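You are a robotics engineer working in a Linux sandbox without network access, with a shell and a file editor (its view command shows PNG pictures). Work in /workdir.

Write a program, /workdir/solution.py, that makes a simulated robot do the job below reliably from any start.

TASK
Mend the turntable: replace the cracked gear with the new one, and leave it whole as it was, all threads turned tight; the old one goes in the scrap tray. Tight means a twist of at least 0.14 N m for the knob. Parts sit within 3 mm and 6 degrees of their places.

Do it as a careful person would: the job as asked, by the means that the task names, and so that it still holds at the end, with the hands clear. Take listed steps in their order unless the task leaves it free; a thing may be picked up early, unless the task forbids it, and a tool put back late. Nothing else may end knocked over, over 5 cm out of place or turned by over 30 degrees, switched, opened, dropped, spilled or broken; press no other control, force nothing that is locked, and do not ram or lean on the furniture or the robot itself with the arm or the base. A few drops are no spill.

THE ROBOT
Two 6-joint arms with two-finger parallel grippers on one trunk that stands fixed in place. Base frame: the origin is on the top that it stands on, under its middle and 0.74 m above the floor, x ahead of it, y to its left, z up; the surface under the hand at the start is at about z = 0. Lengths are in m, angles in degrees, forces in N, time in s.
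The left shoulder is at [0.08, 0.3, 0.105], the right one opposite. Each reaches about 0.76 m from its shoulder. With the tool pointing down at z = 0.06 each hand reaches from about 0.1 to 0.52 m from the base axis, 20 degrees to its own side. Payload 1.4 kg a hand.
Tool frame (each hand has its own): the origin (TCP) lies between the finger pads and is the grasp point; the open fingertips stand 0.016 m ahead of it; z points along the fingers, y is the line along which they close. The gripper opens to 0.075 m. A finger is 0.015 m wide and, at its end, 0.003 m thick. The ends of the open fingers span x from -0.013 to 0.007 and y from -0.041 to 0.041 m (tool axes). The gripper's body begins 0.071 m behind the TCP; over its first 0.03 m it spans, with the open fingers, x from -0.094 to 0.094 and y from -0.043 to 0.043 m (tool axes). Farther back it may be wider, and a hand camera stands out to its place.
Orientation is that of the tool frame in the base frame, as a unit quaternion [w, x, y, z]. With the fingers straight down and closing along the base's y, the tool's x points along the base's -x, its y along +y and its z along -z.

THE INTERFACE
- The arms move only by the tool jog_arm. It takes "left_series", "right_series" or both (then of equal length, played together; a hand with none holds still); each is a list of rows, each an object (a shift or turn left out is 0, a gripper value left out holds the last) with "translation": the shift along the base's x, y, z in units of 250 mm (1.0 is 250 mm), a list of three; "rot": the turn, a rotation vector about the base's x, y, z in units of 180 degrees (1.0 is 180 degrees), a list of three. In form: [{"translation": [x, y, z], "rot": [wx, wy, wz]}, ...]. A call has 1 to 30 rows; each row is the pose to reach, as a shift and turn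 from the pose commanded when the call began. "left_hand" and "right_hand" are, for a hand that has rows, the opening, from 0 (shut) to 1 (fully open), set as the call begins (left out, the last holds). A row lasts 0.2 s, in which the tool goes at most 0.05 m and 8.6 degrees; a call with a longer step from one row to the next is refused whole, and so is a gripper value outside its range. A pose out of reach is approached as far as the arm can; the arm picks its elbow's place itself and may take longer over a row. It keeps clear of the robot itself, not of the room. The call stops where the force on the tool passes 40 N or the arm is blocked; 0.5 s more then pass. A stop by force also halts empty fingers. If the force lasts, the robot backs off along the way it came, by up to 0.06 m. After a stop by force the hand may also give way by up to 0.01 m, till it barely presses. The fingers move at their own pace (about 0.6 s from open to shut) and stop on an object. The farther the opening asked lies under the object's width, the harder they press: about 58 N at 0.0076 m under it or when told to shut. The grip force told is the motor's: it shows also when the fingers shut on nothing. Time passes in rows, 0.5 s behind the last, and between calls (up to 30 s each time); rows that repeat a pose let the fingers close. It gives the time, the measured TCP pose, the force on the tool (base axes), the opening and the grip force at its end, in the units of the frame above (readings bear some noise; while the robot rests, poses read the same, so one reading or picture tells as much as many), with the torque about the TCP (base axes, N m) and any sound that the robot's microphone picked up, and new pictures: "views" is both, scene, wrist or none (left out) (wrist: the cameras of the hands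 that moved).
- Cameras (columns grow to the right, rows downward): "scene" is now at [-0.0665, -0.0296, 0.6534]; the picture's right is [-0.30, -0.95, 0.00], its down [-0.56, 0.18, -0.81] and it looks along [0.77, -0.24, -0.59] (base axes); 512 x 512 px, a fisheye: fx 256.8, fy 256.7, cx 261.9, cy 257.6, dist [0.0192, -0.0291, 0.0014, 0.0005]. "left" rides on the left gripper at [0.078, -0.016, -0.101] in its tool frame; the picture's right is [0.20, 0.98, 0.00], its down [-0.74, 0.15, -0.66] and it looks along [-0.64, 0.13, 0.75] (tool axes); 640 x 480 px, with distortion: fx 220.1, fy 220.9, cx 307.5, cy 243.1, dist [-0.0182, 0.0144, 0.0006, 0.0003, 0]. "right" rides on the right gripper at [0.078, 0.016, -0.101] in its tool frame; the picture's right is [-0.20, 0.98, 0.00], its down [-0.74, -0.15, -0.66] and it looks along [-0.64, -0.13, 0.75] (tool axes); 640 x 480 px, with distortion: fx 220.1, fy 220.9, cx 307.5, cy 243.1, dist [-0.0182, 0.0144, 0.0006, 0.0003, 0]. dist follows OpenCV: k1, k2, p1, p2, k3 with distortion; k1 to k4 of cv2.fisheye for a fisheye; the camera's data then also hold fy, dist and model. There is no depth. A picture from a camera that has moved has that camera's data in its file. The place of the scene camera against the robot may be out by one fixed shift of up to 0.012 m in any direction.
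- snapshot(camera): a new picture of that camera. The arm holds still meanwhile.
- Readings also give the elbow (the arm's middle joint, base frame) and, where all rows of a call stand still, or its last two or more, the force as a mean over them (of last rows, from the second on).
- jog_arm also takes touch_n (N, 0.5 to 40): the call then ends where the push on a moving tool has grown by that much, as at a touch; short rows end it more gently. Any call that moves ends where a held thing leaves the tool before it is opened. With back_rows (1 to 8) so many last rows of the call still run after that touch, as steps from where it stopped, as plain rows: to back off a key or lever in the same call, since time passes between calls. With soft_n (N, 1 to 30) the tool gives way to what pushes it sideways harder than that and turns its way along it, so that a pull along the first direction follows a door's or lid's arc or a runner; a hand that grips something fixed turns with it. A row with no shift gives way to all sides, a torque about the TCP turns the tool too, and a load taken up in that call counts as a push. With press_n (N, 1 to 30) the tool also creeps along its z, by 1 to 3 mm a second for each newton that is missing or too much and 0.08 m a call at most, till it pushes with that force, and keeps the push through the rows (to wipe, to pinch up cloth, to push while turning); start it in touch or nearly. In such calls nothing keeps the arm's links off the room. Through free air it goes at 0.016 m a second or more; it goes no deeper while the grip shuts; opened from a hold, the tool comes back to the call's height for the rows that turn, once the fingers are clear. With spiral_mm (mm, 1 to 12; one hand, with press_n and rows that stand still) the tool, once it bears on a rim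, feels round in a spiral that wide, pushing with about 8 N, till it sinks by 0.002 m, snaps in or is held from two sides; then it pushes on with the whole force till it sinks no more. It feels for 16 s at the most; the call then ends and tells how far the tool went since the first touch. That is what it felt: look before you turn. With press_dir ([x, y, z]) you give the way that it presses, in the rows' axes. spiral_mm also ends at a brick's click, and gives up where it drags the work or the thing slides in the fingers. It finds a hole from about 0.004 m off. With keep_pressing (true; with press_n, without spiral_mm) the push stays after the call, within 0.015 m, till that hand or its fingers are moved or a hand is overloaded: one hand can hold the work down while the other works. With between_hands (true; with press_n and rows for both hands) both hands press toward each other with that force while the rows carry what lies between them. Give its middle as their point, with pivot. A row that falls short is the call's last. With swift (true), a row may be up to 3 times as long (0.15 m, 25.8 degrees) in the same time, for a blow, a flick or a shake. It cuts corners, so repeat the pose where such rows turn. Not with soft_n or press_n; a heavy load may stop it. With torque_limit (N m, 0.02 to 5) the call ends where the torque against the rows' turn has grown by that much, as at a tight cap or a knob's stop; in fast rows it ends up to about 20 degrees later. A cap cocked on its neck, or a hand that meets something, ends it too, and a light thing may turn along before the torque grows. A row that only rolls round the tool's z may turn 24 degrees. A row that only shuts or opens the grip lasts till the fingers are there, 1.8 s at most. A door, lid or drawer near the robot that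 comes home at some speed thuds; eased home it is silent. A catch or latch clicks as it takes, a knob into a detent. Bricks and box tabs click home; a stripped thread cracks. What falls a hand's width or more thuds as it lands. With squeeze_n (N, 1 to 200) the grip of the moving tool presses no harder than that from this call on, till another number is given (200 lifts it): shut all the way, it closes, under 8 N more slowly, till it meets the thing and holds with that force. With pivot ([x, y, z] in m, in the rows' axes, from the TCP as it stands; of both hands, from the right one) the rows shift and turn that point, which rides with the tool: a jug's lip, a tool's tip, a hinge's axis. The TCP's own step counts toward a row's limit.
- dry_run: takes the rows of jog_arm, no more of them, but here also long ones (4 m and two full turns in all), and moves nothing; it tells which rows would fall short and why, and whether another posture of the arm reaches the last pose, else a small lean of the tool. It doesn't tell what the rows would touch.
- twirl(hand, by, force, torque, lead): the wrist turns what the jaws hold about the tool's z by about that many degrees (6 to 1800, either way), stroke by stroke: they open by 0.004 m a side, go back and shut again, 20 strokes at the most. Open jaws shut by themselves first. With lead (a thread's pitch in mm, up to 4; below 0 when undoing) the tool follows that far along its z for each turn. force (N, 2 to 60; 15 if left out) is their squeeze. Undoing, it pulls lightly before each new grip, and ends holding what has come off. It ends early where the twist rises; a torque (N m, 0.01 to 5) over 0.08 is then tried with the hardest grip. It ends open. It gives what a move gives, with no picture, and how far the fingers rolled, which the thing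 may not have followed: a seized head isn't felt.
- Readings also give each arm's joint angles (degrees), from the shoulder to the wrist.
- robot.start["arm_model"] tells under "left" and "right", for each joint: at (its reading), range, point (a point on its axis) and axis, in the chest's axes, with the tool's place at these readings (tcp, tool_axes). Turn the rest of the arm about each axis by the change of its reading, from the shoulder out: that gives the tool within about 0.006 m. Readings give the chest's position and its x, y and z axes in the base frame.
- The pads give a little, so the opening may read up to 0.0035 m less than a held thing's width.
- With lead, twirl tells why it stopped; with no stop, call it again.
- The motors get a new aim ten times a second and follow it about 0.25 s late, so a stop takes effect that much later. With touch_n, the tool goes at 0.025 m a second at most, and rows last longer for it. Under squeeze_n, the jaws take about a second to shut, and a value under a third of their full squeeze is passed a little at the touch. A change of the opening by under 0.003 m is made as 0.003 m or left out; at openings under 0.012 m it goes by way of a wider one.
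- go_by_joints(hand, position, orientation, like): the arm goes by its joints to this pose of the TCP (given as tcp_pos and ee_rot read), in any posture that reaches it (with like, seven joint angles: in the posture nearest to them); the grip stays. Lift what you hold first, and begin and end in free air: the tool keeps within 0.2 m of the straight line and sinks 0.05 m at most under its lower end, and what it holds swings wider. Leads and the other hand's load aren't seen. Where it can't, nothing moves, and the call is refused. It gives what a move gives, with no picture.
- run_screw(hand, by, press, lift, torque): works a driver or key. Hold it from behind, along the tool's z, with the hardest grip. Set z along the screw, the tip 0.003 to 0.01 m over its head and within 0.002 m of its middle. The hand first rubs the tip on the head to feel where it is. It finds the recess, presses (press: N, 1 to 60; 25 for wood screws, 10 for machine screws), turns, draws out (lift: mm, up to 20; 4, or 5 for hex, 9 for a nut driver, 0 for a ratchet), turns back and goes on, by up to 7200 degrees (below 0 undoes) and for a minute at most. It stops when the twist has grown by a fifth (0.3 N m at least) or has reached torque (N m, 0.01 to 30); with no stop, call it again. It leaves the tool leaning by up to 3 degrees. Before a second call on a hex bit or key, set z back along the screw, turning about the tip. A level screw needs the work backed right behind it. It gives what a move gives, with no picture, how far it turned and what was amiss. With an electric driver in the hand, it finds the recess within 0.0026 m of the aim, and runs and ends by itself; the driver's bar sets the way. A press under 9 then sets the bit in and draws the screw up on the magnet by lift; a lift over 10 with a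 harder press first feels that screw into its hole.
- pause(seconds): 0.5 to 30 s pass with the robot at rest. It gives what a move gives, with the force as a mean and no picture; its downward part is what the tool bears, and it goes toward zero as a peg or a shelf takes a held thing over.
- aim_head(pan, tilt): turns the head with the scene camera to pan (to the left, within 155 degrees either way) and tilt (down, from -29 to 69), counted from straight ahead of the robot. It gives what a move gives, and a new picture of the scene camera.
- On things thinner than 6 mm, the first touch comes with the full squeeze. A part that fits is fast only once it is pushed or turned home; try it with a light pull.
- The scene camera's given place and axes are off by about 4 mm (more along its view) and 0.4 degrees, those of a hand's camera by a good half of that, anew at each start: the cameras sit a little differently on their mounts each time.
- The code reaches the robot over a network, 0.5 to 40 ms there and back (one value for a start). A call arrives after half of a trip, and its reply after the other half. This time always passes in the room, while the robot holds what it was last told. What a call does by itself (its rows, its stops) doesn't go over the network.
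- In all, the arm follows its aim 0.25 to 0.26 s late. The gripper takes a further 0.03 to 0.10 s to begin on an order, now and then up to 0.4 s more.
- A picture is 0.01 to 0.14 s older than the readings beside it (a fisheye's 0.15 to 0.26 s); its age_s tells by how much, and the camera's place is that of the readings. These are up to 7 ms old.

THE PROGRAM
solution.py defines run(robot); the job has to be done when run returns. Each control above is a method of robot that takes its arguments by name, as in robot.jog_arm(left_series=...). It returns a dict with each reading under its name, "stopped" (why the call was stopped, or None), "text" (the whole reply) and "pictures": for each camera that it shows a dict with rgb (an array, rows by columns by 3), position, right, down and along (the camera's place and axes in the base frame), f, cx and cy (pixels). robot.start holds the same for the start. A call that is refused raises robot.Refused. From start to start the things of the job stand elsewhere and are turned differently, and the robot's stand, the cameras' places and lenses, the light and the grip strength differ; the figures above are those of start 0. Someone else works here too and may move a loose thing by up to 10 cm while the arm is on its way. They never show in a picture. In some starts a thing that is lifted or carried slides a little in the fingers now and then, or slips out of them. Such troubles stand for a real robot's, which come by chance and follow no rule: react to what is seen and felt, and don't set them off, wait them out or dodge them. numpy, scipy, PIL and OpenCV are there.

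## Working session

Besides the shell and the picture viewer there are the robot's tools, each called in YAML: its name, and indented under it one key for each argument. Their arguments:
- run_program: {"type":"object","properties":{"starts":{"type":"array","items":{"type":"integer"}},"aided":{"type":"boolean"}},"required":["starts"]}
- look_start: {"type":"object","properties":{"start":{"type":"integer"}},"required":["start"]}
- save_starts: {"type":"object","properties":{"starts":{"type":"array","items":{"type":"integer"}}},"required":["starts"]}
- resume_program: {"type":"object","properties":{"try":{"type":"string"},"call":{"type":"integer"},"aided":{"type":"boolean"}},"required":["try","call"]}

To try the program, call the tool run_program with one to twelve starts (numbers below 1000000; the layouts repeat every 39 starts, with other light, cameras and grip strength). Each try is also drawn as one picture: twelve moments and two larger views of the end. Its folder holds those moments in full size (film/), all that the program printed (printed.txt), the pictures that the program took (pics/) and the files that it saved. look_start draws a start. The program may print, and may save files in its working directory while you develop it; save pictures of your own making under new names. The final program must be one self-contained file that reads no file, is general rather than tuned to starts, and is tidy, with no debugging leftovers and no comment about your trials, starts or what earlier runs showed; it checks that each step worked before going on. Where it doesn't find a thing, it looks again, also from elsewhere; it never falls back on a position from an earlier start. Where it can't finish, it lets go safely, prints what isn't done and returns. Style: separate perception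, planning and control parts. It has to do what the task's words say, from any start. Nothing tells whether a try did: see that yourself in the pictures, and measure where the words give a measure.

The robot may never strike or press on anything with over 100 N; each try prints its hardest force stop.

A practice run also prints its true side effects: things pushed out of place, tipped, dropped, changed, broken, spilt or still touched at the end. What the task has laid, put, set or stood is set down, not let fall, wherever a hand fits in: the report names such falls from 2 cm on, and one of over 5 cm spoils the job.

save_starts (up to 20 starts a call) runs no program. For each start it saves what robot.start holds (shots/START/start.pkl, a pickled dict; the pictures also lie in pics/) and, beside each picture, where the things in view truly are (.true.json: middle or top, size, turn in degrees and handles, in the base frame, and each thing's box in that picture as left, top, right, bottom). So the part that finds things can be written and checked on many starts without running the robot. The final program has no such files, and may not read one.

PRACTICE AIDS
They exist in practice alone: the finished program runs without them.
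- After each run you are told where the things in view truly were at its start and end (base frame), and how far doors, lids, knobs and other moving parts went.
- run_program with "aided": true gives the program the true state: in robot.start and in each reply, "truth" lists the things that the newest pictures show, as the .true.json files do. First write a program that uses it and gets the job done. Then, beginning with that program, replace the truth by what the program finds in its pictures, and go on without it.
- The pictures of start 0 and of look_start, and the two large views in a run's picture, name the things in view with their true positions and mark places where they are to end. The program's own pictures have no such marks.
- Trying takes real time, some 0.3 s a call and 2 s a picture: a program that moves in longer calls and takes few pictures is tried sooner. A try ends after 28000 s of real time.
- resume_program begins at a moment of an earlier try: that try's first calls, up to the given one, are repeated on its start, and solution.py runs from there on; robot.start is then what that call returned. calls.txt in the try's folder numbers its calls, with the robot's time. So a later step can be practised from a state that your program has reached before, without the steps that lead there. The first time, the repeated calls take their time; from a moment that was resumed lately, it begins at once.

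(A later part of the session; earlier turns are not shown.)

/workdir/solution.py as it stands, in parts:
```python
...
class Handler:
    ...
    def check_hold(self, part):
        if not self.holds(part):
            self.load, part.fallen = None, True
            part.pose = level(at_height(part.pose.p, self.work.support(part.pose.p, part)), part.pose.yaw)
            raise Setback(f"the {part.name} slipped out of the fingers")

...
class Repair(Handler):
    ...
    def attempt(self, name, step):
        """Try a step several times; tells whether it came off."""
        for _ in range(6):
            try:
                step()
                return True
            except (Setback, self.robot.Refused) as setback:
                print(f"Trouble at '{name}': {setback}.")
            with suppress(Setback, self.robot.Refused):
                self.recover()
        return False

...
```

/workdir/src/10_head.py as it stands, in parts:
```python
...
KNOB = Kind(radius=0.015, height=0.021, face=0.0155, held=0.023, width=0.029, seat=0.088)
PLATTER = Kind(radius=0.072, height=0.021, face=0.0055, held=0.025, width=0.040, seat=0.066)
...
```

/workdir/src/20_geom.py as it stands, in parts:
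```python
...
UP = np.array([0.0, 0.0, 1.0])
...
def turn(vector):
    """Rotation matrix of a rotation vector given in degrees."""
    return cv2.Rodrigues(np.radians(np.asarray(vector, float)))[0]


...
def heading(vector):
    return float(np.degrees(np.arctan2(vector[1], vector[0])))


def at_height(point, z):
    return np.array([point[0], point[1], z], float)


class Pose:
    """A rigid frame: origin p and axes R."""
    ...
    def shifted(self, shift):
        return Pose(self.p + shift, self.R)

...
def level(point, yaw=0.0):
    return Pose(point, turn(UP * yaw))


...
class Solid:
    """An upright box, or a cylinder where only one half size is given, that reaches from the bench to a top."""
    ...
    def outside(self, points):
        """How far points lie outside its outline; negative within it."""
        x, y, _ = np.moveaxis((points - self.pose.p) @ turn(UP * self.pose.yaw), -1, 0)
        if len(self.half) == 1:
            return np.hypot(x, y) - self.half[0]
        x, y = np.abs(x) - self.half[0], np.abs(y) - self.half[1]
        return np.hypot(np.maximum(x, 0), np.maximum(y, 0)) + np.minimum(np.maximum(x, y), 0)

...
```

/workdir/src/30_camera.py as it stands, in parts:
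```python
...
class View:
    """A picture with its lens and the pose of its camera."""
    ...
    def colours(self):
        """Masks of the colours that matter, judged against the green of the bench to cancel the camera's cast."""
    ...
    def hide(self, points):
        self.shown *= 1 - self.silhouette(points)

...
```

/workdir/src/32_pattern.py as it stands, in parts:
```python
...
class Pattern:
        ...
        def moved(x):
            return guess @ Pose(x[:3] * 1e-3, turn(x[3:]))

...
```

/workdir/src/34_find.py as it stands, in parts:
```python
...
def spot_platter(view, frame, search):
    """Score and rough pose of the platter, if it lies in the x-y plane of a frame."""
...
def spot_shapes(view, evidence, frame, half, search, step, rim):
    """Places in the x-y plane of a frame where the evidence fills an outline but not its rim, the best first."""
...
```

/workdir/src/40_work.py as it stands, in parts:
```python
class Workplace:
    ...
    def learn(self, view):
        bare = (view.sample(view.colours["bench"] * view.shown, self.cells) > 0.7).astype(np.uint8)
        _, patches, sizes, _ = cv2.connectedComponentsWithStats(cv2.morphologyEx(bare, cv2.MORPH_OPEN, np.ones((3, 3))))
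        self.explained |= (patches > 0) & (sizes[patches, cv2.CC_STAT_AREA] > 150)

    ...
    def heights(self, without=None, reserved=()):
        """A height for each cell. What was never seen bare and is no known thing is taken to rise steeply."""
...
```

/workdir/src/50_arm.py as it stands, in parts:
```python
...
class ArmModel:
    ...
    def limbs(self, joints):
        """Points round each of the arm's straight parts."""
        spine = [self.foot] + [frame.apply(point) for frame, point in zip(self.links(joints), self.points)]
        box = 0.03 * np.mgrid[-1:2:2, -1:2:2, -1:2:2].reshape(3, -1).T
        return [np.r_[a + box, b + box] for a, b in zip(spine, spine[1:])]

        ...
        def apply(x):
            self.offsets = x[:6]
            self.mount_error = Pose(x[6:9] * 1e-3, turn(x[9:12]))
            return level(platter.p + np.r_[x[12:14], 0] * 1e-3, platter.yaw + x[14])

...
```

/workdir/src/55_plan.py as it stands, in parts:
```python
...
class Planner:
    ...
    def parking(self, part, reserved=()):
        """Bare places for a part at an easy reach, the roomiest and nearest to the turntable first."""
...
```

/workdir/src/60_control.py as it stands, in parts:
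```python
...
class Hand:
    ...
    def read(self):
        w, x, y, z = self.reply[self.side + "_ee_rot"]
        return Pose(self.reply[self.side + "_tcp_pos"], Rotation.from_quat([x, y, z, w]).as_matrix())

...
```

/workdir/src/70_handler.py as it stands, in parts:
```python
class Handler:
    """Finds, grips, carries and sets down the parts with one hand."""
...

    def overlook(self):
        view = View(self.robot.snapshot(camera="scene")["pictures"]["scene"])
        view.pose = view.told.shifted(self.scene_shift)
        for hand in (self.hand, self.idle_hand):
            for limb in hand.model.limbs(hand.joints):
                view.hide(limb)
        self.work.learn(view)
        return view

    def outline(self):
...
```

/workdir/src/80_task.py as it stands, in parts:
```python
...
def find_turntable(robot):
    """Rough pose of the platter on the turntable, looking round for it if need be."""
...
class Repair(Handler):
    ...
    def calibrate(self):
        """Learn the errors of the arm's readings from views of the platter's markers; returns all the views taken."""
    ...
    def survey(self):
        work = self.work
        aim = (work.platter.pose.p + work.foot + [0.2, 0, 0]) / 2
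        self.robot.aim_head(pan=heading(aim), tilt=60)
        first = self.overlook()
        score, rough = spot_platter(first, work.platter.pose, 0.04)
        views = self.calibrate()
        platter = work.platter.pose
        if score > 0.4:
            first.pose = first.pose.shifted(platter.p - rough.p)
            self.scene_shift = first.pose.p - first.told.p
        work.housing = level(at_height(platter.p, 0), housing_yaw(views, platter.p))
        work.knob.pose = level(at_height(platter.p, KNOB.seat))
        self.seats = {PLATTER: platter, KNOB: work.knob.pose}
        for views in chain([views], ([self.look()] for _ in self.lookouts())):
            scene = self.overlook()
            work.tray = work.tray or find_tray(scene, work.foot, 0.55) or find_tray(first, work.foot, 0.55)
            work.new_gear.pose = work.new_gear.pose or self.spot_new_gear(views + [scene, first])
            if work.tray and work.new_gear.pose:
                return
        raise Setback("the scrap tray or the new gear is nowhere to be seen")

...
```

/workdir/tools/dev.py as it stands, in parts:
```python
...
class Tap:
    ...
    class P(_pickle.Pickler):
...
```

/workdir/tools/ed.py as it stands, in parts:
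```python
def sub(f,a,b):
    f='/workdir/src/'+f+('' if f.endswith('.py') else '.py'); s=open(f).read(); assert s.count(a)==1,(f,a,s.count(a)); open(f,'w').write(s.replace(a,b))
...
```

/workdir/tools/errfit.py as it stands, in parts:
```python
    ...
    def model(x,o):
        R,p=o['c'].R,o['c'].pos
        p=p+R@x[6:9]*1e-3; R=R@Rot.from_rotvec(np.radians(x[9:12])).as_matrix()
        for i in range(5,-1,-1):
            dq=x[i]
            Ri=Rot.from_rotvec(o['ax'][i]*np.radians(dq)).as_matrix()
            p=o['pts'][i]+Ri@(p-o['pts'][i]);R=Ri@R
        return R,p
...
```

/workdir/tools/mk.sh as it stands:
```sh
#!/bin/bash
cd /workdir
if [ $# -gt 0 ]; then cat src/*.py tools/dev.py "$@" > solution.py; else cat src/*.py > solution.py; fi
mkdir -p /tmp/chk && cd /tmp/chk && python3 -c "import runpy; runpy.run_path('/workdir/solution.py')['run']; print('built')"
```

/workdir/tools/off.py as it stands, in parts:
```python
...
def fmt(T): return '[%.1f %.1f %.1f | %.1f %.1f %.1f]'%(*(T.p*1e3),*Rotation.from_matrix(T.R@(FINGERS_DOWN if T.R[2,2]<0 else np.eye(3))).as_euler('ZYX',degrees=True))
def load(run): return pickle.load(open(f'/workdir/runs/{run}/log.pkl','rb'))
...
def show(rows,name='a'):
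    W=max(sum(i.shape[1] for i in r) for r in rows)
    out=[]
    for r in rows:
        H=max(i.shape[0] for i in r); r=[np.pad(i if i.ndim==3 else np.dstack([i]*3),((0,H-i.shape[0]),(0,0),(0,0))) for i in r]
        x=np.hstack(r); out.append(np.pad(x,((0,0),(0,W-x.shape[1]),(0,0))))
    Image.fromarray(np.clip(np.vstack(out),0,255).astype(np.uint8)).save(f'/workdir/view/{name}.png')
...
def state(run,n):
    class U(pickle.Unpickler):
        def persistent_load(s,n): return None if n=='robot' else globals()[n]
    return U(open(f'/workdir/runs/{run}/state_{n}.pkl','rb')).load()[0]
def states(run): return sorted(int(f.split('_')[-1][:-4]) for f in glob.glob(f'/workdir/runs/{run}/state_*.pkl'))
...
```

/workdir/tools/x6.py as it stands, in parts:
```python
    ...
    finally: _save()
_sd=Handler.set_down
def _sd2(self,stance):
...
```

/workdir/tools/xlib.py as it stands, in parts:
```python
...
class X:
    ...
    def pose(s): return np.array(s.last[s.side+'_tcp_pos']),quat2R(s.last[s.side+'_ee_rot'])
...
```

```bash
cd /workdir && cat > /tmp/a.py <<'EOF'
exec(open('tools/off.py').read())
run='047_start174'
L=load(run)
rows=[]
for n in (21,119,140):
    job=state(run,n); w=job.work
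    off=w.housing.p-np.array([0.227,-0.1,0])
    h=w.heights(w.platter); k=4
    im=cv2.applyColorMap(np.uint8(np.clip(h/0.2,0,1)**0.7*255),cv2.COLORMAP_TURBO)[...,::-1].copy()
    im=cv2.resize(im,None,fx=k,fy=k,interpolation=cv2.INTER_NEAREST)
    def px(p):
        i,j=(np.asarray(p)[:2]-w.foot[:2]+w.HALF)/w.STEP*k+k/2; return (int(j),int(i))
    # true -> model frame: rotate about the foot
    a=heading(w.housing.p-w.foot)-heading(np.array([0.227,-0.1,0])-w.foot)
    T=lambda p: (turn(UP*a)@(np.array(p)-[0.227,-0.1,0]))+w.housing.p
    lf=level([0.553,-0.227,0],-87)
    pts=[px(T(lf.apply([sx*0.21,sy*0.0965,0]))) for sx,sy in((1,1),(1,-1),(-1,-1),(-1,1))]
    cv2.polylines(im,[np.array(pts)],True,(255,255,255),1)
    for i,p in enumerate(job.planner.parking(w.platter)[:4]): cv2.circle(im,px(p),int(0.072/w.STEP*k),(255,255,255) if i==0 else (160,160,160),1)
    c=len(im)//2; rows.append(im[c-20*k:c+125*k,c-40*k:c+100*k][::-1,::-1])
    print(n,off,a,job.scene_shift)
show([rows[1:]])
EOF
python3 /tmp/a.py
```

```text
21 [-0.0099 -0.0042  0.    ] 1.1234650795207912 [-0.0231 -0.0016  0.    ]
119 [-0.0099 -0.0042  0.    ] 1.1234650795207912 [-0.0231 -0.0016  0.    ]
140 [-0.0099 -0.0042  0.    ] 1.1234650795207912 [-0.0231 -0.0016  0.    ]
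```

View /workdir/view/a.png

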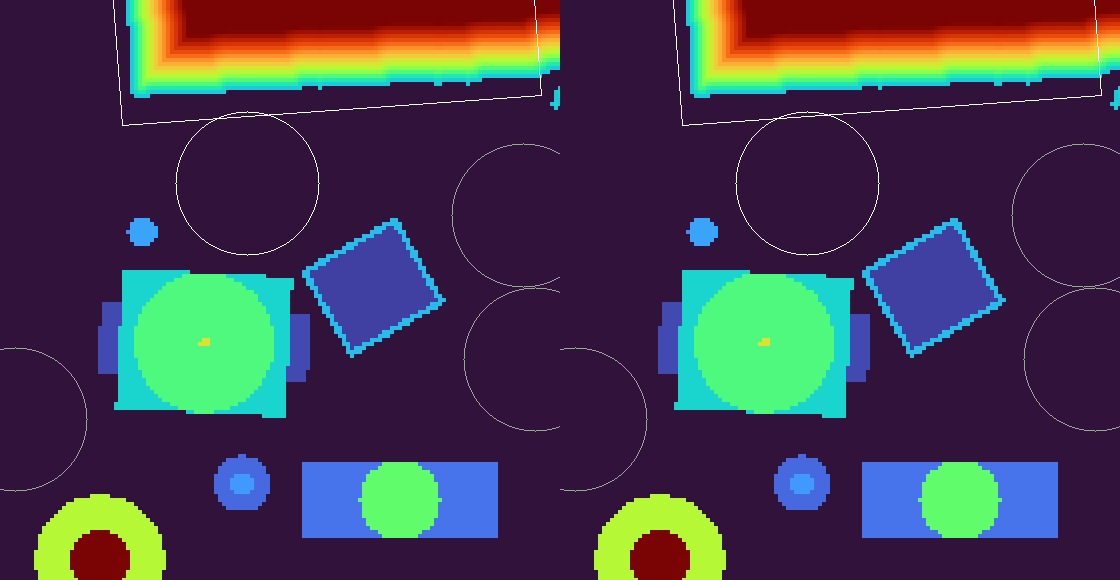

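```bash
cd /workdir && cat tools/ed.py && python3 - <<'EOF'
exec(open('tools/ed.py').read())
sub('70_handler','''    def overlook(self):
        view = View(self.robot.snapshot(camera="scene")["pictures"]["scene"])
        view.pose = view.told.shifted(self.scene_shift)
        for hand in (self.hand, self.idle_hand):
            for limb in hand.model.limbs(hand.joints):
                view.hide(limb)
        self.work.learn(view)
        return view
''','''    def scene_view(self):
        view = View(self.robot.snapshot(camera="scene")["pictures"]["scene"])
        view.pose = view.told.shifted(self.scene_shift)
        for hand in (self.hand, self.idle_hand):
            for limb in hand.model.limbs(hand.joints):
                view.hide(limb)
        return view

    def overlook(self):
        view = self.scene_view()
        self.work.learn(view)
        return view
''')
sub('80_task','''        first = self.overlook()
''','''        first = self.scene_view()
''')
sub('80_task','''            self.scene_shift = first.pose.p - first.told.p
''','''            self.scene_shift = first.pose.p - first.told.p
        work.learn(first)
''')
EOF
cat > /tmp/b.py <<'EOF'
# for each logged run: where the chart's edge of the leaflet lies, old way (with the unshifted view) and new
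exec(open('tools/off.py').read())
for d in sorted(glob.glob('/workdir/runs/04[457]_*')):
    run=d.split('/')[-1]; 
    if not os.path.exists(d+'/log.pkl') or not states(run): continue
    job=state(run,states(run)[0]); L=load(run)
    t=[t for t in L[0][2]['truth'] if t['name']=='marker platter' and 'centre' in t][0]
    print(run,'shift',np.round(job.scene_shift*1e3),'frame',np.round((job.work.housing.p-t['centre'])[:2]*1e3))
EOF
python3 /tmp/b.py
```

```text
def sub(f,a,b):
    f='/workdir/src/'+f+('' if f.endswith('.py') else '.py'); s=open(f).read(); assert s.count(a)==1,(f,a,s.count(a)); open(f,'w').write(s.replace(a,b))
def between(f,a,b,new):
    f='/workdir/src/'+f+('' if f.endswith('.py') else '.py'); s=open(f).read(); assert s.count(a)==1,(f,a,s.count(a)); i=s.index(a); j=s.index(b,i) if b else len(s); open(f,'w').write(s[:i]+new+s[j:])
def add(f,new):
    open('/workdir/src/'+f,'a').write(new)
044_start149 shift [0. 0. 0.] frame [ 173. -137.]
045_start149 shift [0. 0. 0.] frame [-3. -9.]
045_start151 shift [-24.  15.   0.] frame [-11.   7.]
045_start152 shift [-11.   4.   0.] frame [-3.  3.]
045_start153 shift [-4. -3.  0.] frame [-1. -1.]
045_start154 shift [ -7. -10.   0.] frame [ 0. -3.]
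045_start155 shift [-10.   9.   0.] frame [-4. -1.]
045_start156 shift [ 5. -4.  0.] frame [ 7. -1.]
045_start157 shift [11. -2.  0.] frame [15. -5.]
045_start158 shift [1. 3. 0.] frame [1. 1.]
045_start159 shift [-12.  -6.   0.] frame [-4. -3.]
045_start160 shift [-13.  -5.   0.] frame [-6.  0.]
045_start161 shift [-12.   3.   0.] frame [ 1. -1.]
047_start174 shift [-23.  -2.   0.] frame [-10.  -4.]
```

```bash
cd /workdir && cat > /tmp/b.py <<'EOF'
exec(open('tools/off.py').read())
out=[]
for d in sorted(glob.glob('/workdir/runs/0[34]*_*')):
    run=d.split('/')[-1]; 
    if not os.path.exists(d+'/log.pkl') or not states(run): continue
    try:
        L=load(run)
        if L[0][2]['time']>0: continue
        job=state(run,states(run)[0])
    except Exception as e: continue
    if not job.scene_shift.any():
        p=find_turntable(type('R',(),{'start':L[0][2]}))
        v=View(L[2][2]['pictures']['scene']); s,r=spot_platter(v,p,0.04)
        print(run,s,fmt(p),fmt(r),fmt(job.work.housing)); out.append(v.rgb)
    else: print('.',end='')
show([out[-2:]])
EOF
python3 /tmp/b.py
```

```text
..............................039_start149 0.38195666670799255 [279.3 413.9 66.0 | 0.0 0.0 0.0] [275.7 408.2 66.0 | 0.0 0.0 0.0] [273.9 390.7 0.0 | 177.0 0.0 0.0]
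.045_start149 0.38195666670799255 [279.3 413.9 66.0 | 0.0 0.0 0.0] [275.7 408.2 66.0 | 0.0 0.0 0.0] [274.4 391.1 0.0 | 177.0 0.0 0.0]
............
```

View /workdir/view/a.png

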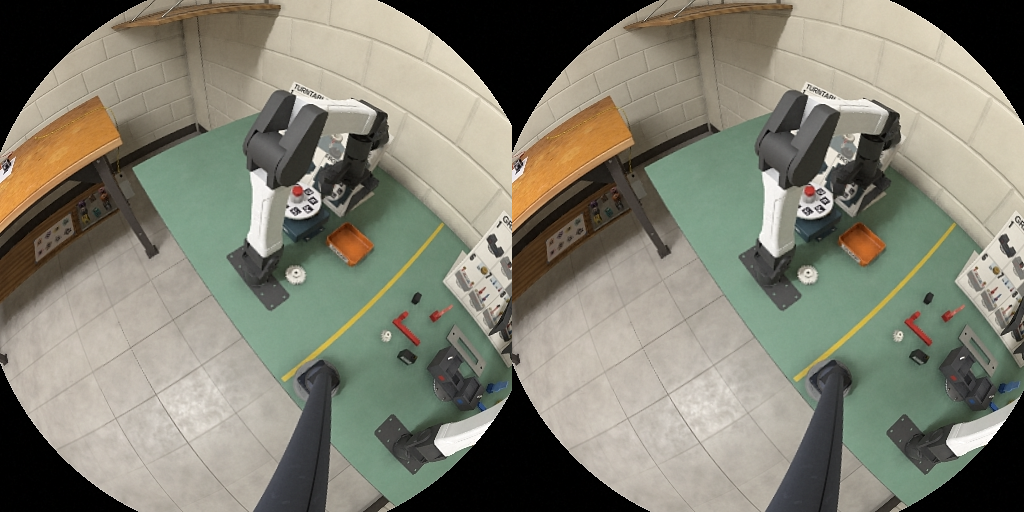

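```bash
cd /workdir && cat > /tmp/b.py <<'EOF'
exec(open('tools/off.py').read())
from multiprocessing import Pool
def one(item):
    name,f=item
    if f.endswith('start.pkl'): st=pickle.load(open(f,'rb'))
    else: st=pickle.load(open(f,'rb'))[0][2]
    if st['time']>0: return None
    v=View(st['pictures']['scene']); s,p=spot_platter(v,Pose([0.3,0,PLATTER.seat]),0.6)
    k=view_k=None
    ev=v.colours['red']-0.5*v.colours['bench']
    sp=spot_shapes(v,ev,Pose(at_height(p.p,KNOB.seat+KNOB.face)),(KNOB.radius,),0.02,0.002,0.016)
    return name,round(s,2),round(float(sp[0][0]),2) if sp else 0,np.round(p.p[:2],2).tolist()
items={int(f.split('/')[-2]):f for f in glob.glob('/workdir/shots/*/start.pkl')}
for f in glob.glob('/workdir/runs/*/log.pkl'):
    s=int(f.split('start')[1].split('/')[0].split('_')[0])
    if s not in items and s>38: items[s]=f
with Pool(4) as P: R=[r for r in P.map(one,sorted(items.items())) if r]
print(len(R)); print(sorted(R,key=lambda r:r[1])[:14]); print(sorted(R,key=lambda r:r[2])[:10]); print('left',[(r[0],r[0]%39) for r in R if r[3][1]>0])
EOF
nproc; time python3 /tmp/b.py
```

```text
2
93
[(89, 0.54, 0.98, [0.28, -0.16]), (29, 0.56, 1.0, [0.28, -0.16]), (110, 0.57, 0.96, [0.29, 0.41]), (158, 0.57, 0.99, [0.27, -0.16]), (41, 0.58, 0.98, [0.28, -0.16]), (11, 0.59, 0.98, [0.28, -0.15]), (16, 0.59, 0.99, [0.27, -0.16]), (26, 0.59, 0.99, [0.27, -0.16]), (108, 0.59, 0.98, [0.29, 0.41]), (123, 0.59, 0.99, [0.27, -0.15]), (146, 0.59, 0.98, [0.27, -0.15]), (113, 0.6, 0.99, [0.28, -0.16]), (30, 0.61, 0.96, [0.28, 0.4]), (32, 0.61, 0.96, [0.28, 0.41])]
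[(127, 0.62, 0.93, [0.27, -0.15]), (3, 0.73, 0.94, [0.27, -0.09]), (14, 0.71, 0.95, [0.28, -0.1]), (21, 0.72, 0.95, [0.28, -0.1]), (109, 0.67, 0.95, [0.2, -0.09]), (114, 0.75, 0.95, [0.28, -0.09]), (117, 0.74, 0.95, [0.27, -0.1]), (126, 0.7, 0.95, [0.29, -0.1]), (4, 0.75, 0.96, [0.23, -0.1]), (24, 0.7, 0.96, [0.28, -0.1])]
left [(13, 13), (30, 30), (32, 32), (108, 30), (110, 32), (130, 13), (147, 30)]
real	0m17.706s
user	0m32.233s
sys	0m2.138s
```

```bash
cd /workdir && python3 - <<'EOF'
exec(open('tools/ed.py').read())
sub('80_task','''        score, rough = spot_platter(first, work.platter.pose, 0.04)
        views = self.calibrate()
        platter = work.platter.pose
        if score > 0.4:
            first.pose = first.pose.shifted(platter.p - rough.p)
            self.scene_shift = first.pose.p - first.told.p
        work.learn(first)
''','''        score, rough = spot_platter(first, work.platter.pose, 0.04)
        rough = rough if score > 0.4 else work.platter.pose
        views = self.calibrate()
        platter = work.platter.pose
        self.scene_shift = self.scene_shift + platter.p - rough.p
        first.pose = first.told.shifted(self.scene_shift)
        work.learn(first)
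''')
EOF
for d in runs/03[5-9]_* runs/04[0-7]_*; do [ -f $d/dev.txt ] && grep -q "STEP survey" $d/dev.txt && echo -n "$(grep -c 'touch_n=8' $d/dev.txt) "; done; echo; for d in runs/02[4-9]_* runs/03[0-4]_*; do [ -f $d/dev.txt ] && grep -q "STEP survey" $d/dev.txt && echo -n "$(grep -c 'touch_n=8' $d/dev.txt) "; done; echo; for d in runs/046_*; do echo -n "$(tail -1 $d/calls.txt | cut -d' ' -f1) "; done
```

```text
1 1 1 2 1 1 1 1 1 1 0 1 1 1 2 2 2 3 1 1 1 1 1 7 1 
4 1 1 1 1 1 2 1 1 1 1 1 5 1 1 2 1 0 4 1 2 2 1 1 3 1 1 1 0 2 1 1 1 7 4 1 1 1 2 1 1 5 1 3 2 2 7 1 0 68 80 0 96 0 1 0 0 0 0 1 1 0 0 2 1 1 0 0 
280 279 284 280 288 306 281 278 286 284 288 281 
```

```bash
cd /workdir && python3 - <<'EOF'
s=open('tools/x6.py').read(); i=s.index('_sd=Handler.set_down'); open('tools/x6.py','w').write(s[:i])
EOF
cat > tools/clear.py <<'EOF'
# per run: what bystanders moved, and the least true clearance of a parked part from the leaflet / housing
exec(open('/workdir/tools/off.py').read())
TASK=('new gear','cracked gear','knob','marker platter','idler wheel')
for d in sorted(glob.glob(f'/workdir/runs/{sys.argv[1]}_*')):
    run=d.split('/')[-1]; L=load(run); first={}; moved={}; clear={}; now={}
    for l in L:
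        for t in l[2].get('truth',[]) or []:
            if 'centre' not in t: continue
            c=np.array(t['centre']); n=t['name']
            if n not in TASK:
                ks=[k for k in first if k[0]==n and np.linalg.norm(first[k]-c)<(0.15 if n=='scrap tray' else 0.06)]
                if not ks: ks=[(n,len(first))]; first[ks[0]]=c
                moved[ks[0]]=max(moved.get(ks[0],0),np.linalg.norm(c-first[ks[0]])); now[ks[0]]=t
            elif n in('knob','marker platter') and c[2]<0.013:
                r=0.072 if n!='knob' else 0.015
                for k,o in now.items():
                    g=Solid(level(o['centre'],o['yaw']),tuple(np.array(o['size'][:2])/2),0).outside(c)-r
                    if g<clear.get(n,(9,))[0]: clear[n]=(g,k[0])
    print(run[9:],*['MOVED %s %.0f;'%(k[0],v*1e3) for k,v in moved.items() if v>0.0015],*['%s %.0f %s;'%(n[-7:],g*1e3,o) for n,(g,o) in clear.items() if g<0.03])
EOF
python3 tools/clear.py 045; python3 tools/lint.py; tools/mk.sh tools/x6.py
```

```text
149
151
152
153
154
155
156
157
158 platter 26 leaflet;
159
160 platter 15 pinion;
161
undefined set() set()
unused [] []
long [] lines 1606
built
```

run_program:
  starts: [174,149,176,177,178,179,180,181,182,183,184,185]
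  aided: true

```text
start 174: the program ran to its end; ended at 386 s after 275 calls; force stops 0; side effects: none; picture: runs/048_start174/film.png
truly, at the start (base frame, m): new gear middle [0.088, -0.141, 0.01], turned -91.0 degrees; marker platter middle [0.227, -0.1, 0.077], turned -90.0 degrees; knob middle [0.227, -0.1, 0.098], turned -90.0 degrees; scrap tray top [0.282, -0.262, 0.004], turned 24.0 degrees; leaflet middle [0.553, -0.227, 0.133], turned -87.0 degrees; scrap tray middle [0.282, -0.262, 0.014], turned 24.0 degrees; rubber pad middle [0.317, -0.535, 0.012], turned -75.0 degrees; gripper finger middle [0.327, -0.615, 0.043], turned -100.0 degrees; toothed rack middle [0.232, -0.576, 0.017], turned -85.0 degrees; pinion middle [0.167, -0.54, 0.009], turned 0.0 degrees; servo middle [0.165, -0.62, 0.025], turned -78.0 degrees
truly, at the end (base frame, m): idler wheel middle [0.227, -0.136, 0.047], turned -90.0 degrees; marker platter middle [0.227, -0.1, 0.077], turned -90.0 degrees; knob middle [0.227, -0.1, 0.098], turned 55.0 degrees; cracked gear middle [0.288, -0.268, 0.014], turned -135.0 degrees; scrap tray top [0.282, -0.262, 0.004], turned 24.0 degrees; scrap tray middle [0.282, -0.262, 0.014], turned 24.0 degrees; leaflet middle [0.553, -0.227, 0.133], turned -87.0 degrees; rubber pad middle [0.317, -0.535, 0.012], turned -75.0 degrees; toothed rack middle [0.232, -0.576, 0.017], turned -85.0 degrees; pinion middle [0.167, -0.54, 0.009], turned 0.0 degrees; gripper finger middle [0.327, -0.615, 0.043], turned -100.0 degrees; servo middle [0.165, -0.62, 0.025], turned -78.0 degrees
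The turntable is mended.

start 149: the program ran to its end; ended at 389 s after 316 calls; force stops 0; side effects: none; picture: runs/048_start149/film.png
truly, at the start (base frame, m): new gear middle [0.141, 0.238, 0.01], turned 2.0 degrees; marker platter middle [0.277, 0.4, 0.077], turned -90.0 degrees; knob middle [0.277, 0.4, 0.098], turned -90.0 degrees; scrap tray top [0.329, 0.214, 0.004], turned -88.0 degrees; slotted cover middle [0.392, -0.28, 0.004], turned -88.0 degrees; scrap tray middle [0.329, 0.214, 0.014], turned -88.0 degrees; leaflet middle [0.596, -0.28, 0.133], turned -90.0 degrees; gripper finger middle [0.377, -0.115, 0.043], turned -100.0 degrees; toothed rack middle [0.302, -0.484, 0.017], turned 95.0 degrees; servo middle [0.215, -0.12, 0.025], turned -78.0 degrees; leaflet middle [0.484, 0.512, 0.133], turned -90.0 degrees; rubber pad middle [0.367, -0.035, 0.012], turned -75.0 degrees; toothed rack middle [0.282, -0.076, 0.017], turned -85.0 degrees; pinion middle [0.217, -0.04, 0.009], turned 0.0 degrees
truly, at the end (base frame, m): marker platter middle [0.277, 0.4, 0.077], turned -90.0 degrees; knob middle [0.277, 0.4, 0.098], turned 64.0 degrees; cracked gear middle [0.337, 0.209, 0.014], turned -149.0 degrees; scrap tray top [0.329, 0.214, 0.004], turned -88.0 degrees; slotted cover middle [0.392, -0.28, 0.004], turned -88.0 degrees; scrap tray middle [0.329, 0.214, 0.014], turned -88.0 degrees; leaflet middle [0.596, -0.28, 0.133], turned -90.0 degrees; gripper finger middle [0.377, -0.115, 0.043], turned -100.0 degrees; toothed rack middle [0.302, -0.484, 0.017], turned 95.0 degrees; leaflet middle [0.484, 0.512, 0.133], turned -90.0 degrees; servo middle [0.215, -0.12, 0.025], turned -78.0 degrees; rubber pad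 middle [0.367, -0.035, 0.012], turned -75.0 degrees; toothed rack middle [0.282, -0.076, 0.017], turned -85.0 degrees; pinion middle [0.217, -0.04, 0.009], turned 0.0 degrees
The turntable is mended.

start 176: the program ran to its end; ended at 388 s after 285 calls; force stops 0; side effects: none; picture: runs/048_start176/film.png
truly, at the start (base frame, m): new gear middle [0.358, -0.44, 0.01], turned -140.0 degrees; marker platter middle [0.267, -0.158, 0.077], turned -45.0 degrees; knob middle [0.267, -0.158, 0.098], turned -45.0 degrees; scrap tray top [0.43, -0.263, 0.004], turned -55.0 degrees; scrap tray middle [0.43, -0.263, 0.014], turned -55.0 degrees; leaflet middle [0.475, -0.018, 0.133], turned -46.0 degrees; pinion middle [0.535, -0.511, 0.009], turned 45.0 degrees; rubber pad middle [0.638, -0.402, 0.012], turned -30.0 degrees; gripper finger middle [0.701, -0.451, 0.043], turned -55.0 degrees
truly, at the end (base frame, m): marker platter middle [0.266, -0.158, 0.077], turned -45.0 degrees; knob middle [0.267, -0.158, 0.098], turned 105.0 degrees; cracked gear middle [0.43, -0.263, 0.014], turned -74.0 degrees; scrap tray top [0.43, -0.263, 0.004], turned -55.0 degrees; scrap tray middle [0.43, -0.263, 0.014], turned -55.0 degrees; leaflet middle [0.475, -0.018, 0.133], turned -46.0 degrees; rubber pad middle [0.638, -0.402, 0.012], turned -30.0 degrees; servo middle [0.591, -0.569, 0.025], turned -33.0 degrees
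The turntable is mended.

start 177: the program ran to its end; ended at 396 s after 287 calls; force stops 0; side effects: none; picture: runs/048_start177/film.png
truly, at the start (base frame, m): new gear middle [0.27, -0.319, 0.01], turned 36.0 degrees; marker platter middle [0.277, -0.1, 0.077], turned -90.0 degrees; knob middle [0.277, -0.1, 0.098], turned -90.0 degrees; scrap tray top [0.432, -0.293, 0.004], turned -75.0 degrees; scrap tray middle [0.432, -0.293, 0.014], turned -75.0 degrees; rubber pad middle [0.367, -0.535, 0.012], turned -75.0 degrees; leaflet middle [0.557, 0.02, 0.133], turned -77.0 degrees; toothed rack middle [0.282, -0.576, 0.017], turned -85.0 degrees; pinion middle [0.217, -0.54, 0.009], turned 0.0 degrees; gripper finger middle [0.377, -0.615, 0.043], turned -100.0 degrees; servo middle [0.215, -0.62, 0.025], turned -78.0 degrees
truly, at the end (base frame, m): idler wheel middle [0.277, -0.136, 0.047], turned -90.0 degrees; marker platter middle [0.277, -0.1, 0.077], turned -90.0 degrees; knob middle [0.277, -0.1, 0.098], turned 48.0 degrees; cracked gear middle [0.438, -0.296, 0.014], turned -135.0 degrees; scrap tray top [0.432, -0.293, 0.004], turned -75.0 degrees; scrap tray middle [0.432, -0.293, 0.014], turned -75.0 degrees; rubber pad middle [0.367, -0.535, 0.012], turned -75.0 degrees; pinion middle [0.217, -0.54, 0.009], turned 0.0 degrees; toothed rack middle [0.282, -0.576, 0.017], turned -85.0 degrees; leaflet middle [0.557, 0.02, 0.133], turned -77.0 degrees; gripper finger middle [0.377, -0.615, 0.043], turned -100.0 degrees; servo middle [0.215, -0.62, 0.025], turned -78.0 degrees
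The turntable is mended.

start 178: the program ran to its end; ended at 410 s after 291 calls; force stops 0; side effects: none; picture: runs/048_start178/film.png
truly, at the start (base frame, m): new gear middle [0.272, -0.373, 0.01], turned -149.0 degrees; marker platter middle [0.267, -0.158, 0.077], turned -45.0 degrees; knob middle [0.267, -0.158, 0.098], turned -45.0 degrees; scrap tray top [0.422, -0.285, 0.004], turned -78.0 degrees; scrap tray middle [0.422, -0.285, 0.014], turned -78.0 degrees; pinion middle [0.535, -0.511, 0.009], turned 45.0 degrees; rubber pad middle [0.638, -0.402, 0.012], turned -30.0 degrees; leaflet middle [0.535, -0.01, 0.133], turned -51.0 degrees; servo middle [0.591, -0.569, 0.025], turned -33.0 degrees
truly, at the end (base frame, m): marker platter middle [0.266, -0.158, 0.077], turned -46.0 degrees; knob middle [0.267, -0.158, 0.098], turned 124.0 degrees; cracked gear middle [0.419, -0.286, 0.014], turned -60.0 degrees; scrap tray top [0.422, -0.285, 0.004], turned -78.0 degrees; scrap tray middle [0.422, -0.285, 0.014], turned -78.0 degrees; leaflet middle [0.535, -0.01, 0.133], turned -51.0 degrees; rubber pad middle [0.638, -0.402, 0.012], turned -30.0 degrees; servo middle [0.591, -0.569, 0.025], turned -33.0 degrees
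The turntable is mended.

start 179: the program ran to its end; ended at 390 s after 279 calls; force stops 0; side effects: none; picture: runs/048_start179/film.png
truly, at the start (base frame, m): new gear middle [0.16, -0.189, 0.01], turned -113.0 degrees; marker platter middle [0.277, -0.1, 0.077], turned -90.0 degrees; knob middle [0.277, -0.1, 0.098], turned -90.0 degrees; scrap tray top [0.243, -0.378, 0.004], turned 86.0 degrees; scrap tray middle [0.243, -0.378, 0.014], turned 86.0 degrees; rubber pad middle [0.367, -0.535, 0.012], turned -75.0 degrees; toothed rack middle [0.282, -0.576, 0.017], turned -85.0 degrees; leaflet middle [0.545, -0.004, 0.133], turned -88.0 degrees; pinion middle [0.217, -0.54, 0.009], turned 0.0 degrees; gripper finger middle [0.377, -0.615, 0.043], turned -100.0 degrees; servo middle [0.215, -0.62, 0.025], turned -78.0 degrees
truly, at the end (base frame, m): idler wheel middle [0.277, -0.136, 0.047], turned -90.0 degrees; marker platter middle [0.277, -0.1, 0.077], turned -90.0 degrees; knob middle [0.277, -0.1, 0.098], turned 40.0 degrees; cracked gear middle [0.242, -0.38, 0.014], turned -153.0 degrees; scrap tray top [0.243, -0.378, 0.004], turned 86.0 degrees; scrap tray middle [0.243, -0.378, 0.014], turned 86.0 degrees; rubber pad middle [0.367, -0.535, 0.012], turned -75.0 degrees; pinion middle [0.217, -0.54, 0.009], turned 0.0 degrees; toothed rack middle [0.282, -0.576, 0.017], turned -85.0 degrees; leaflet middle [0.545, -0.004, 0.133], turned -88.0 degrees; gripper finger middle [0.377, -0.615, 0.043], turned -100.0 degrees; servo middle [0.215, -0.62, 0.025], turned -78.0 degrees
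The turntable is mended.

start 180: the program ran to its end; ended at 384 s after 286 calls; force stops 0; side effects: none; picture: runs/048_start180/film.png
truly, at the start (base frame, m): new gear middle [0.268, -0.218, 0.011], turned -3.0 degrees; marker platter middle [0.277, -0.1, 0.077], turned -90.0 degrees; knob middle [0.277, -0.1, 0.098], turned -90.0 degrees; scrap tray top [0.345, -0.377, 0.004], turned 169.0 degrees; scrap tray middle [0.345, -0.377, 0.014], turned 169.0 degrees; rubber pad middle [0.367, -0.535, 0.012], turned -75.0 degrees; toothed rack middle [0.282, -0.576, 0.017], turned -85.0 degrees; pinion middle [0.217, -0.54, 0.009], turned 0.0 degrees; leaflet middle [0.559, 0.008, 0.133], turned -74.0 degrees; gripper finger middle [0.377, -0.615, 0.043], turned -100.0 degrees; servo middle [0.215, -0.62, 0.025], turned -78.0 degrees
truly, at the end (base frame, m): idler wheel middle [0.277, -0.136, 0.047], turned -90.0 degrees; marker platter middle [0.277, -0.1, 0.077], turned -88.0 degrees; knob middle [0.277, -0.1, 0.098], turned 52.0 degrees; cracked gear middle [0.344, -0.378, 0.014], turned -148.0 degrees; scrap tray top [0.345, -0.377, 0.004], turned 169.0 degrees; scrap tray middle [0.345, -0.377, 0.014], turned 169.0 degrees; rubber pad middle [0.367, -0.535, 0.012], turned -75.0 degrees; pinion middle [0.217, -0.54, 0.009], turned 0.0 degrees; toothed rack middle [0.282, -0.576, 0.017], turned -85.0 degrees; leaflet middle [0.559, 0.008, 0.133], turned -74.0 degrees; gripper finger middle [0.377, -0.615, 0.043], turned -100.0 degrees; servo middle [0.215, -0.62, 0.025], turned -78.0 degrees
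The turntable is mended.

start 181: the program ran to its end; ended at 386 s after 283 calls; force stops 0; side effects: none; picture: runs/048_start181/film.png
truly, at the start (base frame, m): new gear middle [0.356, -0.398, 0.01], turned 77.0 degrees; marker platter middle [0.267, -0.158, 0.077], turned -45.0 degrees; knob middle [0.267, -0.158, 0.098], turned -45.0 degrees; scrap tray top [0.478, -0.338, 0.004], turned -4.0 degrees; scrap tray middle [0.478, -0.338, 0.014], turned -4.0 degrees; leaflet middle [0.479, -0.021, 0.133], turned -47.0 degrees; pinion middle [0.535, -0.511, 0.009], turned 45.0 degrees; rubber pad middle [0.638, -0.402, 0.012], turned -30.0 degrees; toothed rack middle [0.606, -0.491, 0.017], turned -40.0 degrees; servo middle [0.591, -0.569, 0.025], turned -33.0 degrees
truly, at the end (base frame, m): marker platter middle [0.266, -0.158, 0.077], turned -45.0 degrees; knob middle [0.267, -0.158, 0.098], turned 91.0 degrees; cracked gear middle [0.474, -0.337, 0.014], turned -84.0 degrees; scrap tray top [0.478, -0.338, 0.004], turned -4.0 degrees; scrap tray middle [0.478, -0.338, 0.014], turned -4.0 degrees; leaflet middle [0.479, -0.021, 0.133], turned -47.0 degrees; pinion middle [0.535, -0.511, 0.009], turned 45.0 degrees; rubber pad middle [0.638, -0.402, 0.012], turned -30.0 degrees; servo middle [0.591, -0.569, 0.025], turned -33.0 degrees
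The turntable is mended.

start 182: the program ran to its end; ended at 440 s after 315 calls; force stops 0; side effects: none; picture: runs/048_start182/film.png
truly, at the start (base frame, m): new gear middle [0.307, -0.342, 0.01], turned -88.0 degrees; marker platter middle [0.267, -0.158, 0.077], turned -45.0 degrees; knob middle [0.267, -0.158, 0.098], turned -45.0 degrees; scrap tray top [0.456, -0.21, 0.004], turned -69.0 degrees; scrap tray middle [0.456, -0.21, 0.014], turned -69.0 degrees; pinion middle [0.535, -0.511, 0.009], turned 45.0 degrees; rubber pad middle [0.638, -0.402, 0.012], turned -30.0 degrees; toothed rack middle [0.606, -0.491, 0.017], turned -40.0 degrees; leaflet middle [0.487, 0.064, 0.133], turned -48.0 degrees; servo middle [0.591, -0.569, 0.025], turned -33.0 degrees
truly, at the end (base frame, m): marker platter middle [0.266, -0.158, 0.077], turned -45.0 degrees; knob middle [0.267, -0.158, 0.098], turned 90.0 degrees; cracked gear middle [0.463, -0.21, 0.014], turned -82.0 degrees; scrap tray top [0.456, -0.21, 0.004], turned -69.0 degrees; scrap tray middle [0.456, -0.21, 0.014], turned -69.0 degrees; leaflet middle [0.487, 0.064, 0.133], turned -48.0 degrees; rubber pad middle [0.638, -0.402, 0.012], turned -30.0 degrees; servo middle [0.591, -0.569, 0.025], turned -33.0 degrees
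The turntable is mended.

start 183: the program ran to its end; ended at 391 s after 304 calls; force stops 0; side effects: none; picture: runs/048_start183/film.png
truly, at the start (base frame, m): new gear middle [0.149, -0.195, 0.01], turned -15.0 degrees; marker platter middle [0.277, -0.1, 0.077], turned -90.0 degrees; knob middle [0.277, -0.1, 0.098], turned -90.0 degrees; scrap tray top [0.299, -0.307, 0.004], turned 7.0 degrees; scrap tray middle [0.299, -0.307, 0.014], turned 7.0 degrees; leaflet middle [0.548, -0.216, 0.133], turned -107.0 degrees; rubber pad middle [0.367, -0.535, 0.012], turned -75.0 degrees; toothed rack middle [0.282, -0.576, 0.017], turned -85.0 degrees; pinion middle [0.217, -0.54, 0.009], turned 0.0 degrees; gripper finger middle [0.377, -0.615, 0.043], turned -100.0 degrees; servo middle [0.215, -0.62, 0.025], turned -78.0 degrees
truly, at the end (base frame, m): idler wheel middle [0.277, -0.136, 0.047], turned -90.0 degrees; marker platter middle [0.277, -0.1, 0.077], turned -91.0 degrees; knob middle [0.277, -0.1, 0.098], turned 33.0 degrees; cracked gear middle [0.293, -0.309, 0.014], turned -135.0 degrees; scrap tray top [0.299, -0.307, 0.004], turned 7.0 degrees; scrap tray middle [0.299, -0.307, 0.014], turned 7.0 degrees; leaflet middle [0.548, -0.216, 0.133], turned -107.0 degrees; rubber pad middle [0.367, -0.535, 0.012], turned -75.0 degrees; pinion middle [0.217, -0.54, 0.009], turned 0.0 degrees; toothed rack middle [0.282, -0.576, 0.017], turned -85.0 degrees; gripper finger middle [0.377, -0.615, 0.043], turned -100.0 degrees; servo middle [0.215, -0.62, 0.025], turned -78.0 degrees
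The turntable is mended.

start 184: the program ran to its end; ended at 396 s after 286 calls; force stops 0; side effects: none; picture: runs/048_start184/film.png
truly, at the start (base frame, m): new gear middle [0.166, -0.176, 0.01], turned 152.0 degrees; marker platter middle [0.277, -0.1, 0.077], turned -90.0 degrees; knob middle [0.277, -0.1, 0.098], turned -90.0 degrees; scrap tray top [0.255, -0.298, 0.004], turned -90.0 degrees; scrap tray middle [0.255, -0.298, 0.014], turned -90.0 degrees; leaflet middle [0.597, -0.198, 0.133], turned -83.0 degrees; rubber pad middle [0.367, -0.535, 0.012], turned -75.0 degrees; toothed rack middle [0.282, -0.576, 0.017], turned -85.0 degrees; pinion middle [0.217, -0.54, 0.009], turned 0.0 degrees; gripper finger middle [0.377, -0.615, 0.043], turned -100.0 degrees; servo middle [0.215, -0.62, 0.025], turned -78.0 degrees
truly, at the end (base frame, m): idler wheel middle [0.277, -0.136, 0.047], turned -90.0 degrees; marker platter middle [0.277, -0.1, 0.077], turned -90.0 degrees; knob middle [0.277, -0.1, 0.098], turned 38.0 degrees; cracked gear middle [0.258, -0.3, 0.014], turned -133.0 degrees; scrap tray top [0.255, -0.298, 0.004], turned -90.0 degrees; scrap tray middle [0.255, -0.298, 0.014], turned -90.0 degrees; rubber pad middle [0.367, -0.535, 0.012], turned -75.0 degrees; pinion middle [0.217, -0.54, 0.009], turned 0.0 degrees; toothed rack middle [0.282, -0.576, 0.017], turned -85.0 degrees; leaflet middle [0.597, -0.198, 0.133], turned -83.0 degrees; gripper finger middle [0.377, -0.615, 0.043], turned -100.0 degrees; servo middle [0.215, -0.62, 0.025], turned -78.0 degrees
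The turntable is mended.

start 185: the program ran to its end; ended at 391 s after 279 calls; force stops 0; side effects: none; picture: runs/048_start185/film.png
truly, at the start (base frame, m): new gear middle [0.317, -0.344, 0.01], turned 146.0 degrees; marker platter middle [0.267, -0.158, 0.077], turned -45.0 degrees; knob middle [0.267, -0.158, 0.098], turned -45.0 degrees; scrap tray top [0.464, -0.318, 0.004], turned 10.0 degrees; scrap tray middle [0.464, -0.318, 0.014], turned 10.0 degrees; pinion middle [0.535, -0.511, 0.009], turned 45.0 degrees; rubber pad middle [0.638, -0.402, 0.012], turned -30.0 degrees; toothed rack middle [0.606, -0.491, 0.017], turned -40.0 degrees; leaflet middle [0.436, 0.033, 0.133], turned -54.0 degrees; servo middle [0.591, -0.569, 0.025], turned -33.0 degrees; gripper finger middle [0.701, -0.451, 0.043], turned -55.0 degrees
truly, at the end (base frame, m): marker platter middle [0.267, -0.158, 0.077], turned -45.0 degrees; knob middle [0.267, -0.158, 0.098], turned 95.0 degrees; cracked gear middle [0.472, -0.32, 0.014], turned -84.0 degrees; scrap tray top [0.464, -0.318, 0.004], turned 10.0 degrees; scrap tray middle [0.464, -0.318, 0.014], turned 10.0 degrees; pinion middle [0.535, -0.511, 0.009], turned 45.0 degrees; leaflet middle [0.436, 0.033, 0.133], turned -54.0 degrees; rubber pad middle [0.638, -0.402, 0.012], turned -30.0 degrees; servo middle [0.591, -0.569, 0.025], turned -33.0 degrees; gripper finger middle [0.701, -0.451, 0.043], turned -55.0 degrees
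The turntable is mended.
```

```bash
cd /workdir && python3 tools/clear.py 048; python3 tools/near.py 048; cp -r src bak/src6
```

```text
149
174 platter 27 scrap tray;
176
177
178
179
180 platter 23 scrap tray;
181
182
183
184
185 knob 24 scrap tray;
048_start149 Fmax 23 put aside:down=2
048_start174 Fmax 23 put aside:down=2
048_start176 Fmax 20 put aside:down=2 moved new gear
048_start177 Fmax 20 put aside:down=2 fit platter:coax=1
048_start178 Fmax 23 put aside:down=2 fit platter:coax=1
048_start179 Fmax 21 put aside:down=2
048_start180 Fmax 20 put aside:down=2 fit gear:coax=1
048_start181 Fmax 21 put aside:down=2
048_start182 Fmax 22 put aside:down=2 screw tight:low=5
048_start183 Fmax 23 put aside:down=2 fit platter:coax=1
048_start184 Fmax 23 put aside:down=2
048_start185 Fmax 23 put aside:down=2 put tray:unseen=1
```

```bash
cd /workdir && tools/mk.sh && cp solution.py bak/final_c.py
```

```text
built
```

run_program:
  starts: [7,8]

```text
start 7: the simulator could not run this start; take another

start 8: the simulator could not run this start; take another
```

```bash
cd /workdir && ls runs | wc -l; for d in runs/*; do if grep -qs "slipped" $d/printed.txt; then inj=$(grep -c "inject\|_drop" $d/solution.py); echo "$(basename $d) inj=$inj: $(grep slipped $d/printed.txt | sed "s/Trouble at //; s/slipped out of the fingers//" | tr '\n' ' ' | cut -c1-150) => $(tail -1 $d/printed.txt | cut -c1-40)"; fi; done; cat tools/x8.py | head -30
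```

```text
189
021_start12 inj=0: 'put the knob aside': the knob .  => Not done: put the knob aside, put the pl
023_start21 inj=0: 'unscrew the knob': the knob .  => The turntable is mended.
028_start111 inj=0: 'fit the new gear': the new gear .  => The turntable is mended.
031_start119 inj=3: 'put the knob aside': the knob .  => Not done: put the knob aside, put the pl
031_start120 inj=3: 'put the knob aside': the knob . 'put the knob aside': the knob . 'screw the knob on tight': the knob .  => Not done: screw the knob on tight, check
031_start121 inj=3: 'put the knob aside': the knob . 'put the knob aside': the knob .  => Not done: screw the knob on tight, check
031_start122 inj=3: 'put the knob aside': the knob .  => Not done: put the knob aside, put the pl
031_start123 inj=3: 'put the knob aside': the knob . 'put the knob aside': the knob .  => Not done: screw the knob on tight, check
031_start126 inj=3: 'put the knob aside': the knob .  => Not done: put the knob aside, put the pl
032_start119 inj=3: 'put the knob aside': the knob .  => The turntable is mended.
032_start120 inj=3: 'put the knob aside': the knob .  => Not done: put the knob aside, screw the 
032_start121 inj=3: 'put the knob aside': the knob .  => Not done: put the knob aside, screw the 
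032_start122 inj=3: 'put the knob aside': the knob .  => Not done: put the knob aside, screw the 
032_start123 inj=3: 'put the knob aside': the knob .  => Not done: put the knob aside, screw the 
032_start126 inj=3: 'put the knob aside': the knob .  => The turntable is mended.
033_start120 inj=3: 'put the knob aside': the knob .  => The turntable is mended.
033_start121 inj=3: 'put the knob aside': the knob .  => Not done: screw the knob on tight, check
033_start122 inj=3: 'put the knob aside': the knob .  => Not done: put the knob aside, screw the 
033_start123 inj=3: 'put the knob aside': the knob .  => The turntable is mended.
033_start127 inj=3: 'put the knob aside': the knob .  => Not done: check the turntable.
033_start128 inj=3: 'put the knob aside': the knob .  => The turntable is mended.
033_start129 inj=3: 'put the knob aside': the knob .  => Not done: screw the knob on tight, check
033_start130 inj=3: 'put the knob aside': the knob .  => Not done: put the knob aside, screw the 
034_start134 inj=0: 'fit the platter': the platter .  => The turntable is mended.
045_start152 inj=0: 'fit the platter': the platter .  => The turntable is mended.
046_start174 inj=0: 'fit the platter': the platter .  => The turntable is mended.
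_rise=Handler.rise; _dropped=set()
def _truth(self):
    t=self.robot.thing('knob'); return t and (t['centre'],t['yaw'],t['tilt'])
def _rise2(self,least=0.03):
    if self.load and self.load.kind is KNOB:
        key=gap(self.load.pose.p,self.work.housing.p)<0.02
        if key and key not in _dropped:
            _dropped.add(key); h=self.hand
            h.glide([h.tool.shifted(UP*(0.02+0.015*np.random.rand()))],pace=0.008); self.check_load()
            h.set_fingers(h.width+0.007); h.set_fingers(0); h.look(); say('> DROPPED',key,_truth(self)); self.check_load()
    return _rise(self,least)
Handler.rise=_rise2
_ins=Handler.inspect
def _ins2(self,knob):
    r=_ins(self,knob); say('> INSPECT',r,'tilt %.0f way %.0f'%(knob.pose.tilt,heading(knob.pose.R[:,2])),knob.pose.apply(UP*0.0105),_truth(self)); return r
Handler.inspect=_ins2
# short job: the knob off and on again
_steps=Repair.steps
Repair.steps=lambda self:[s for s in _steps(self) if 'knob' in s[0] or 'survey' in s[0] or 'check' in s[0]]
```

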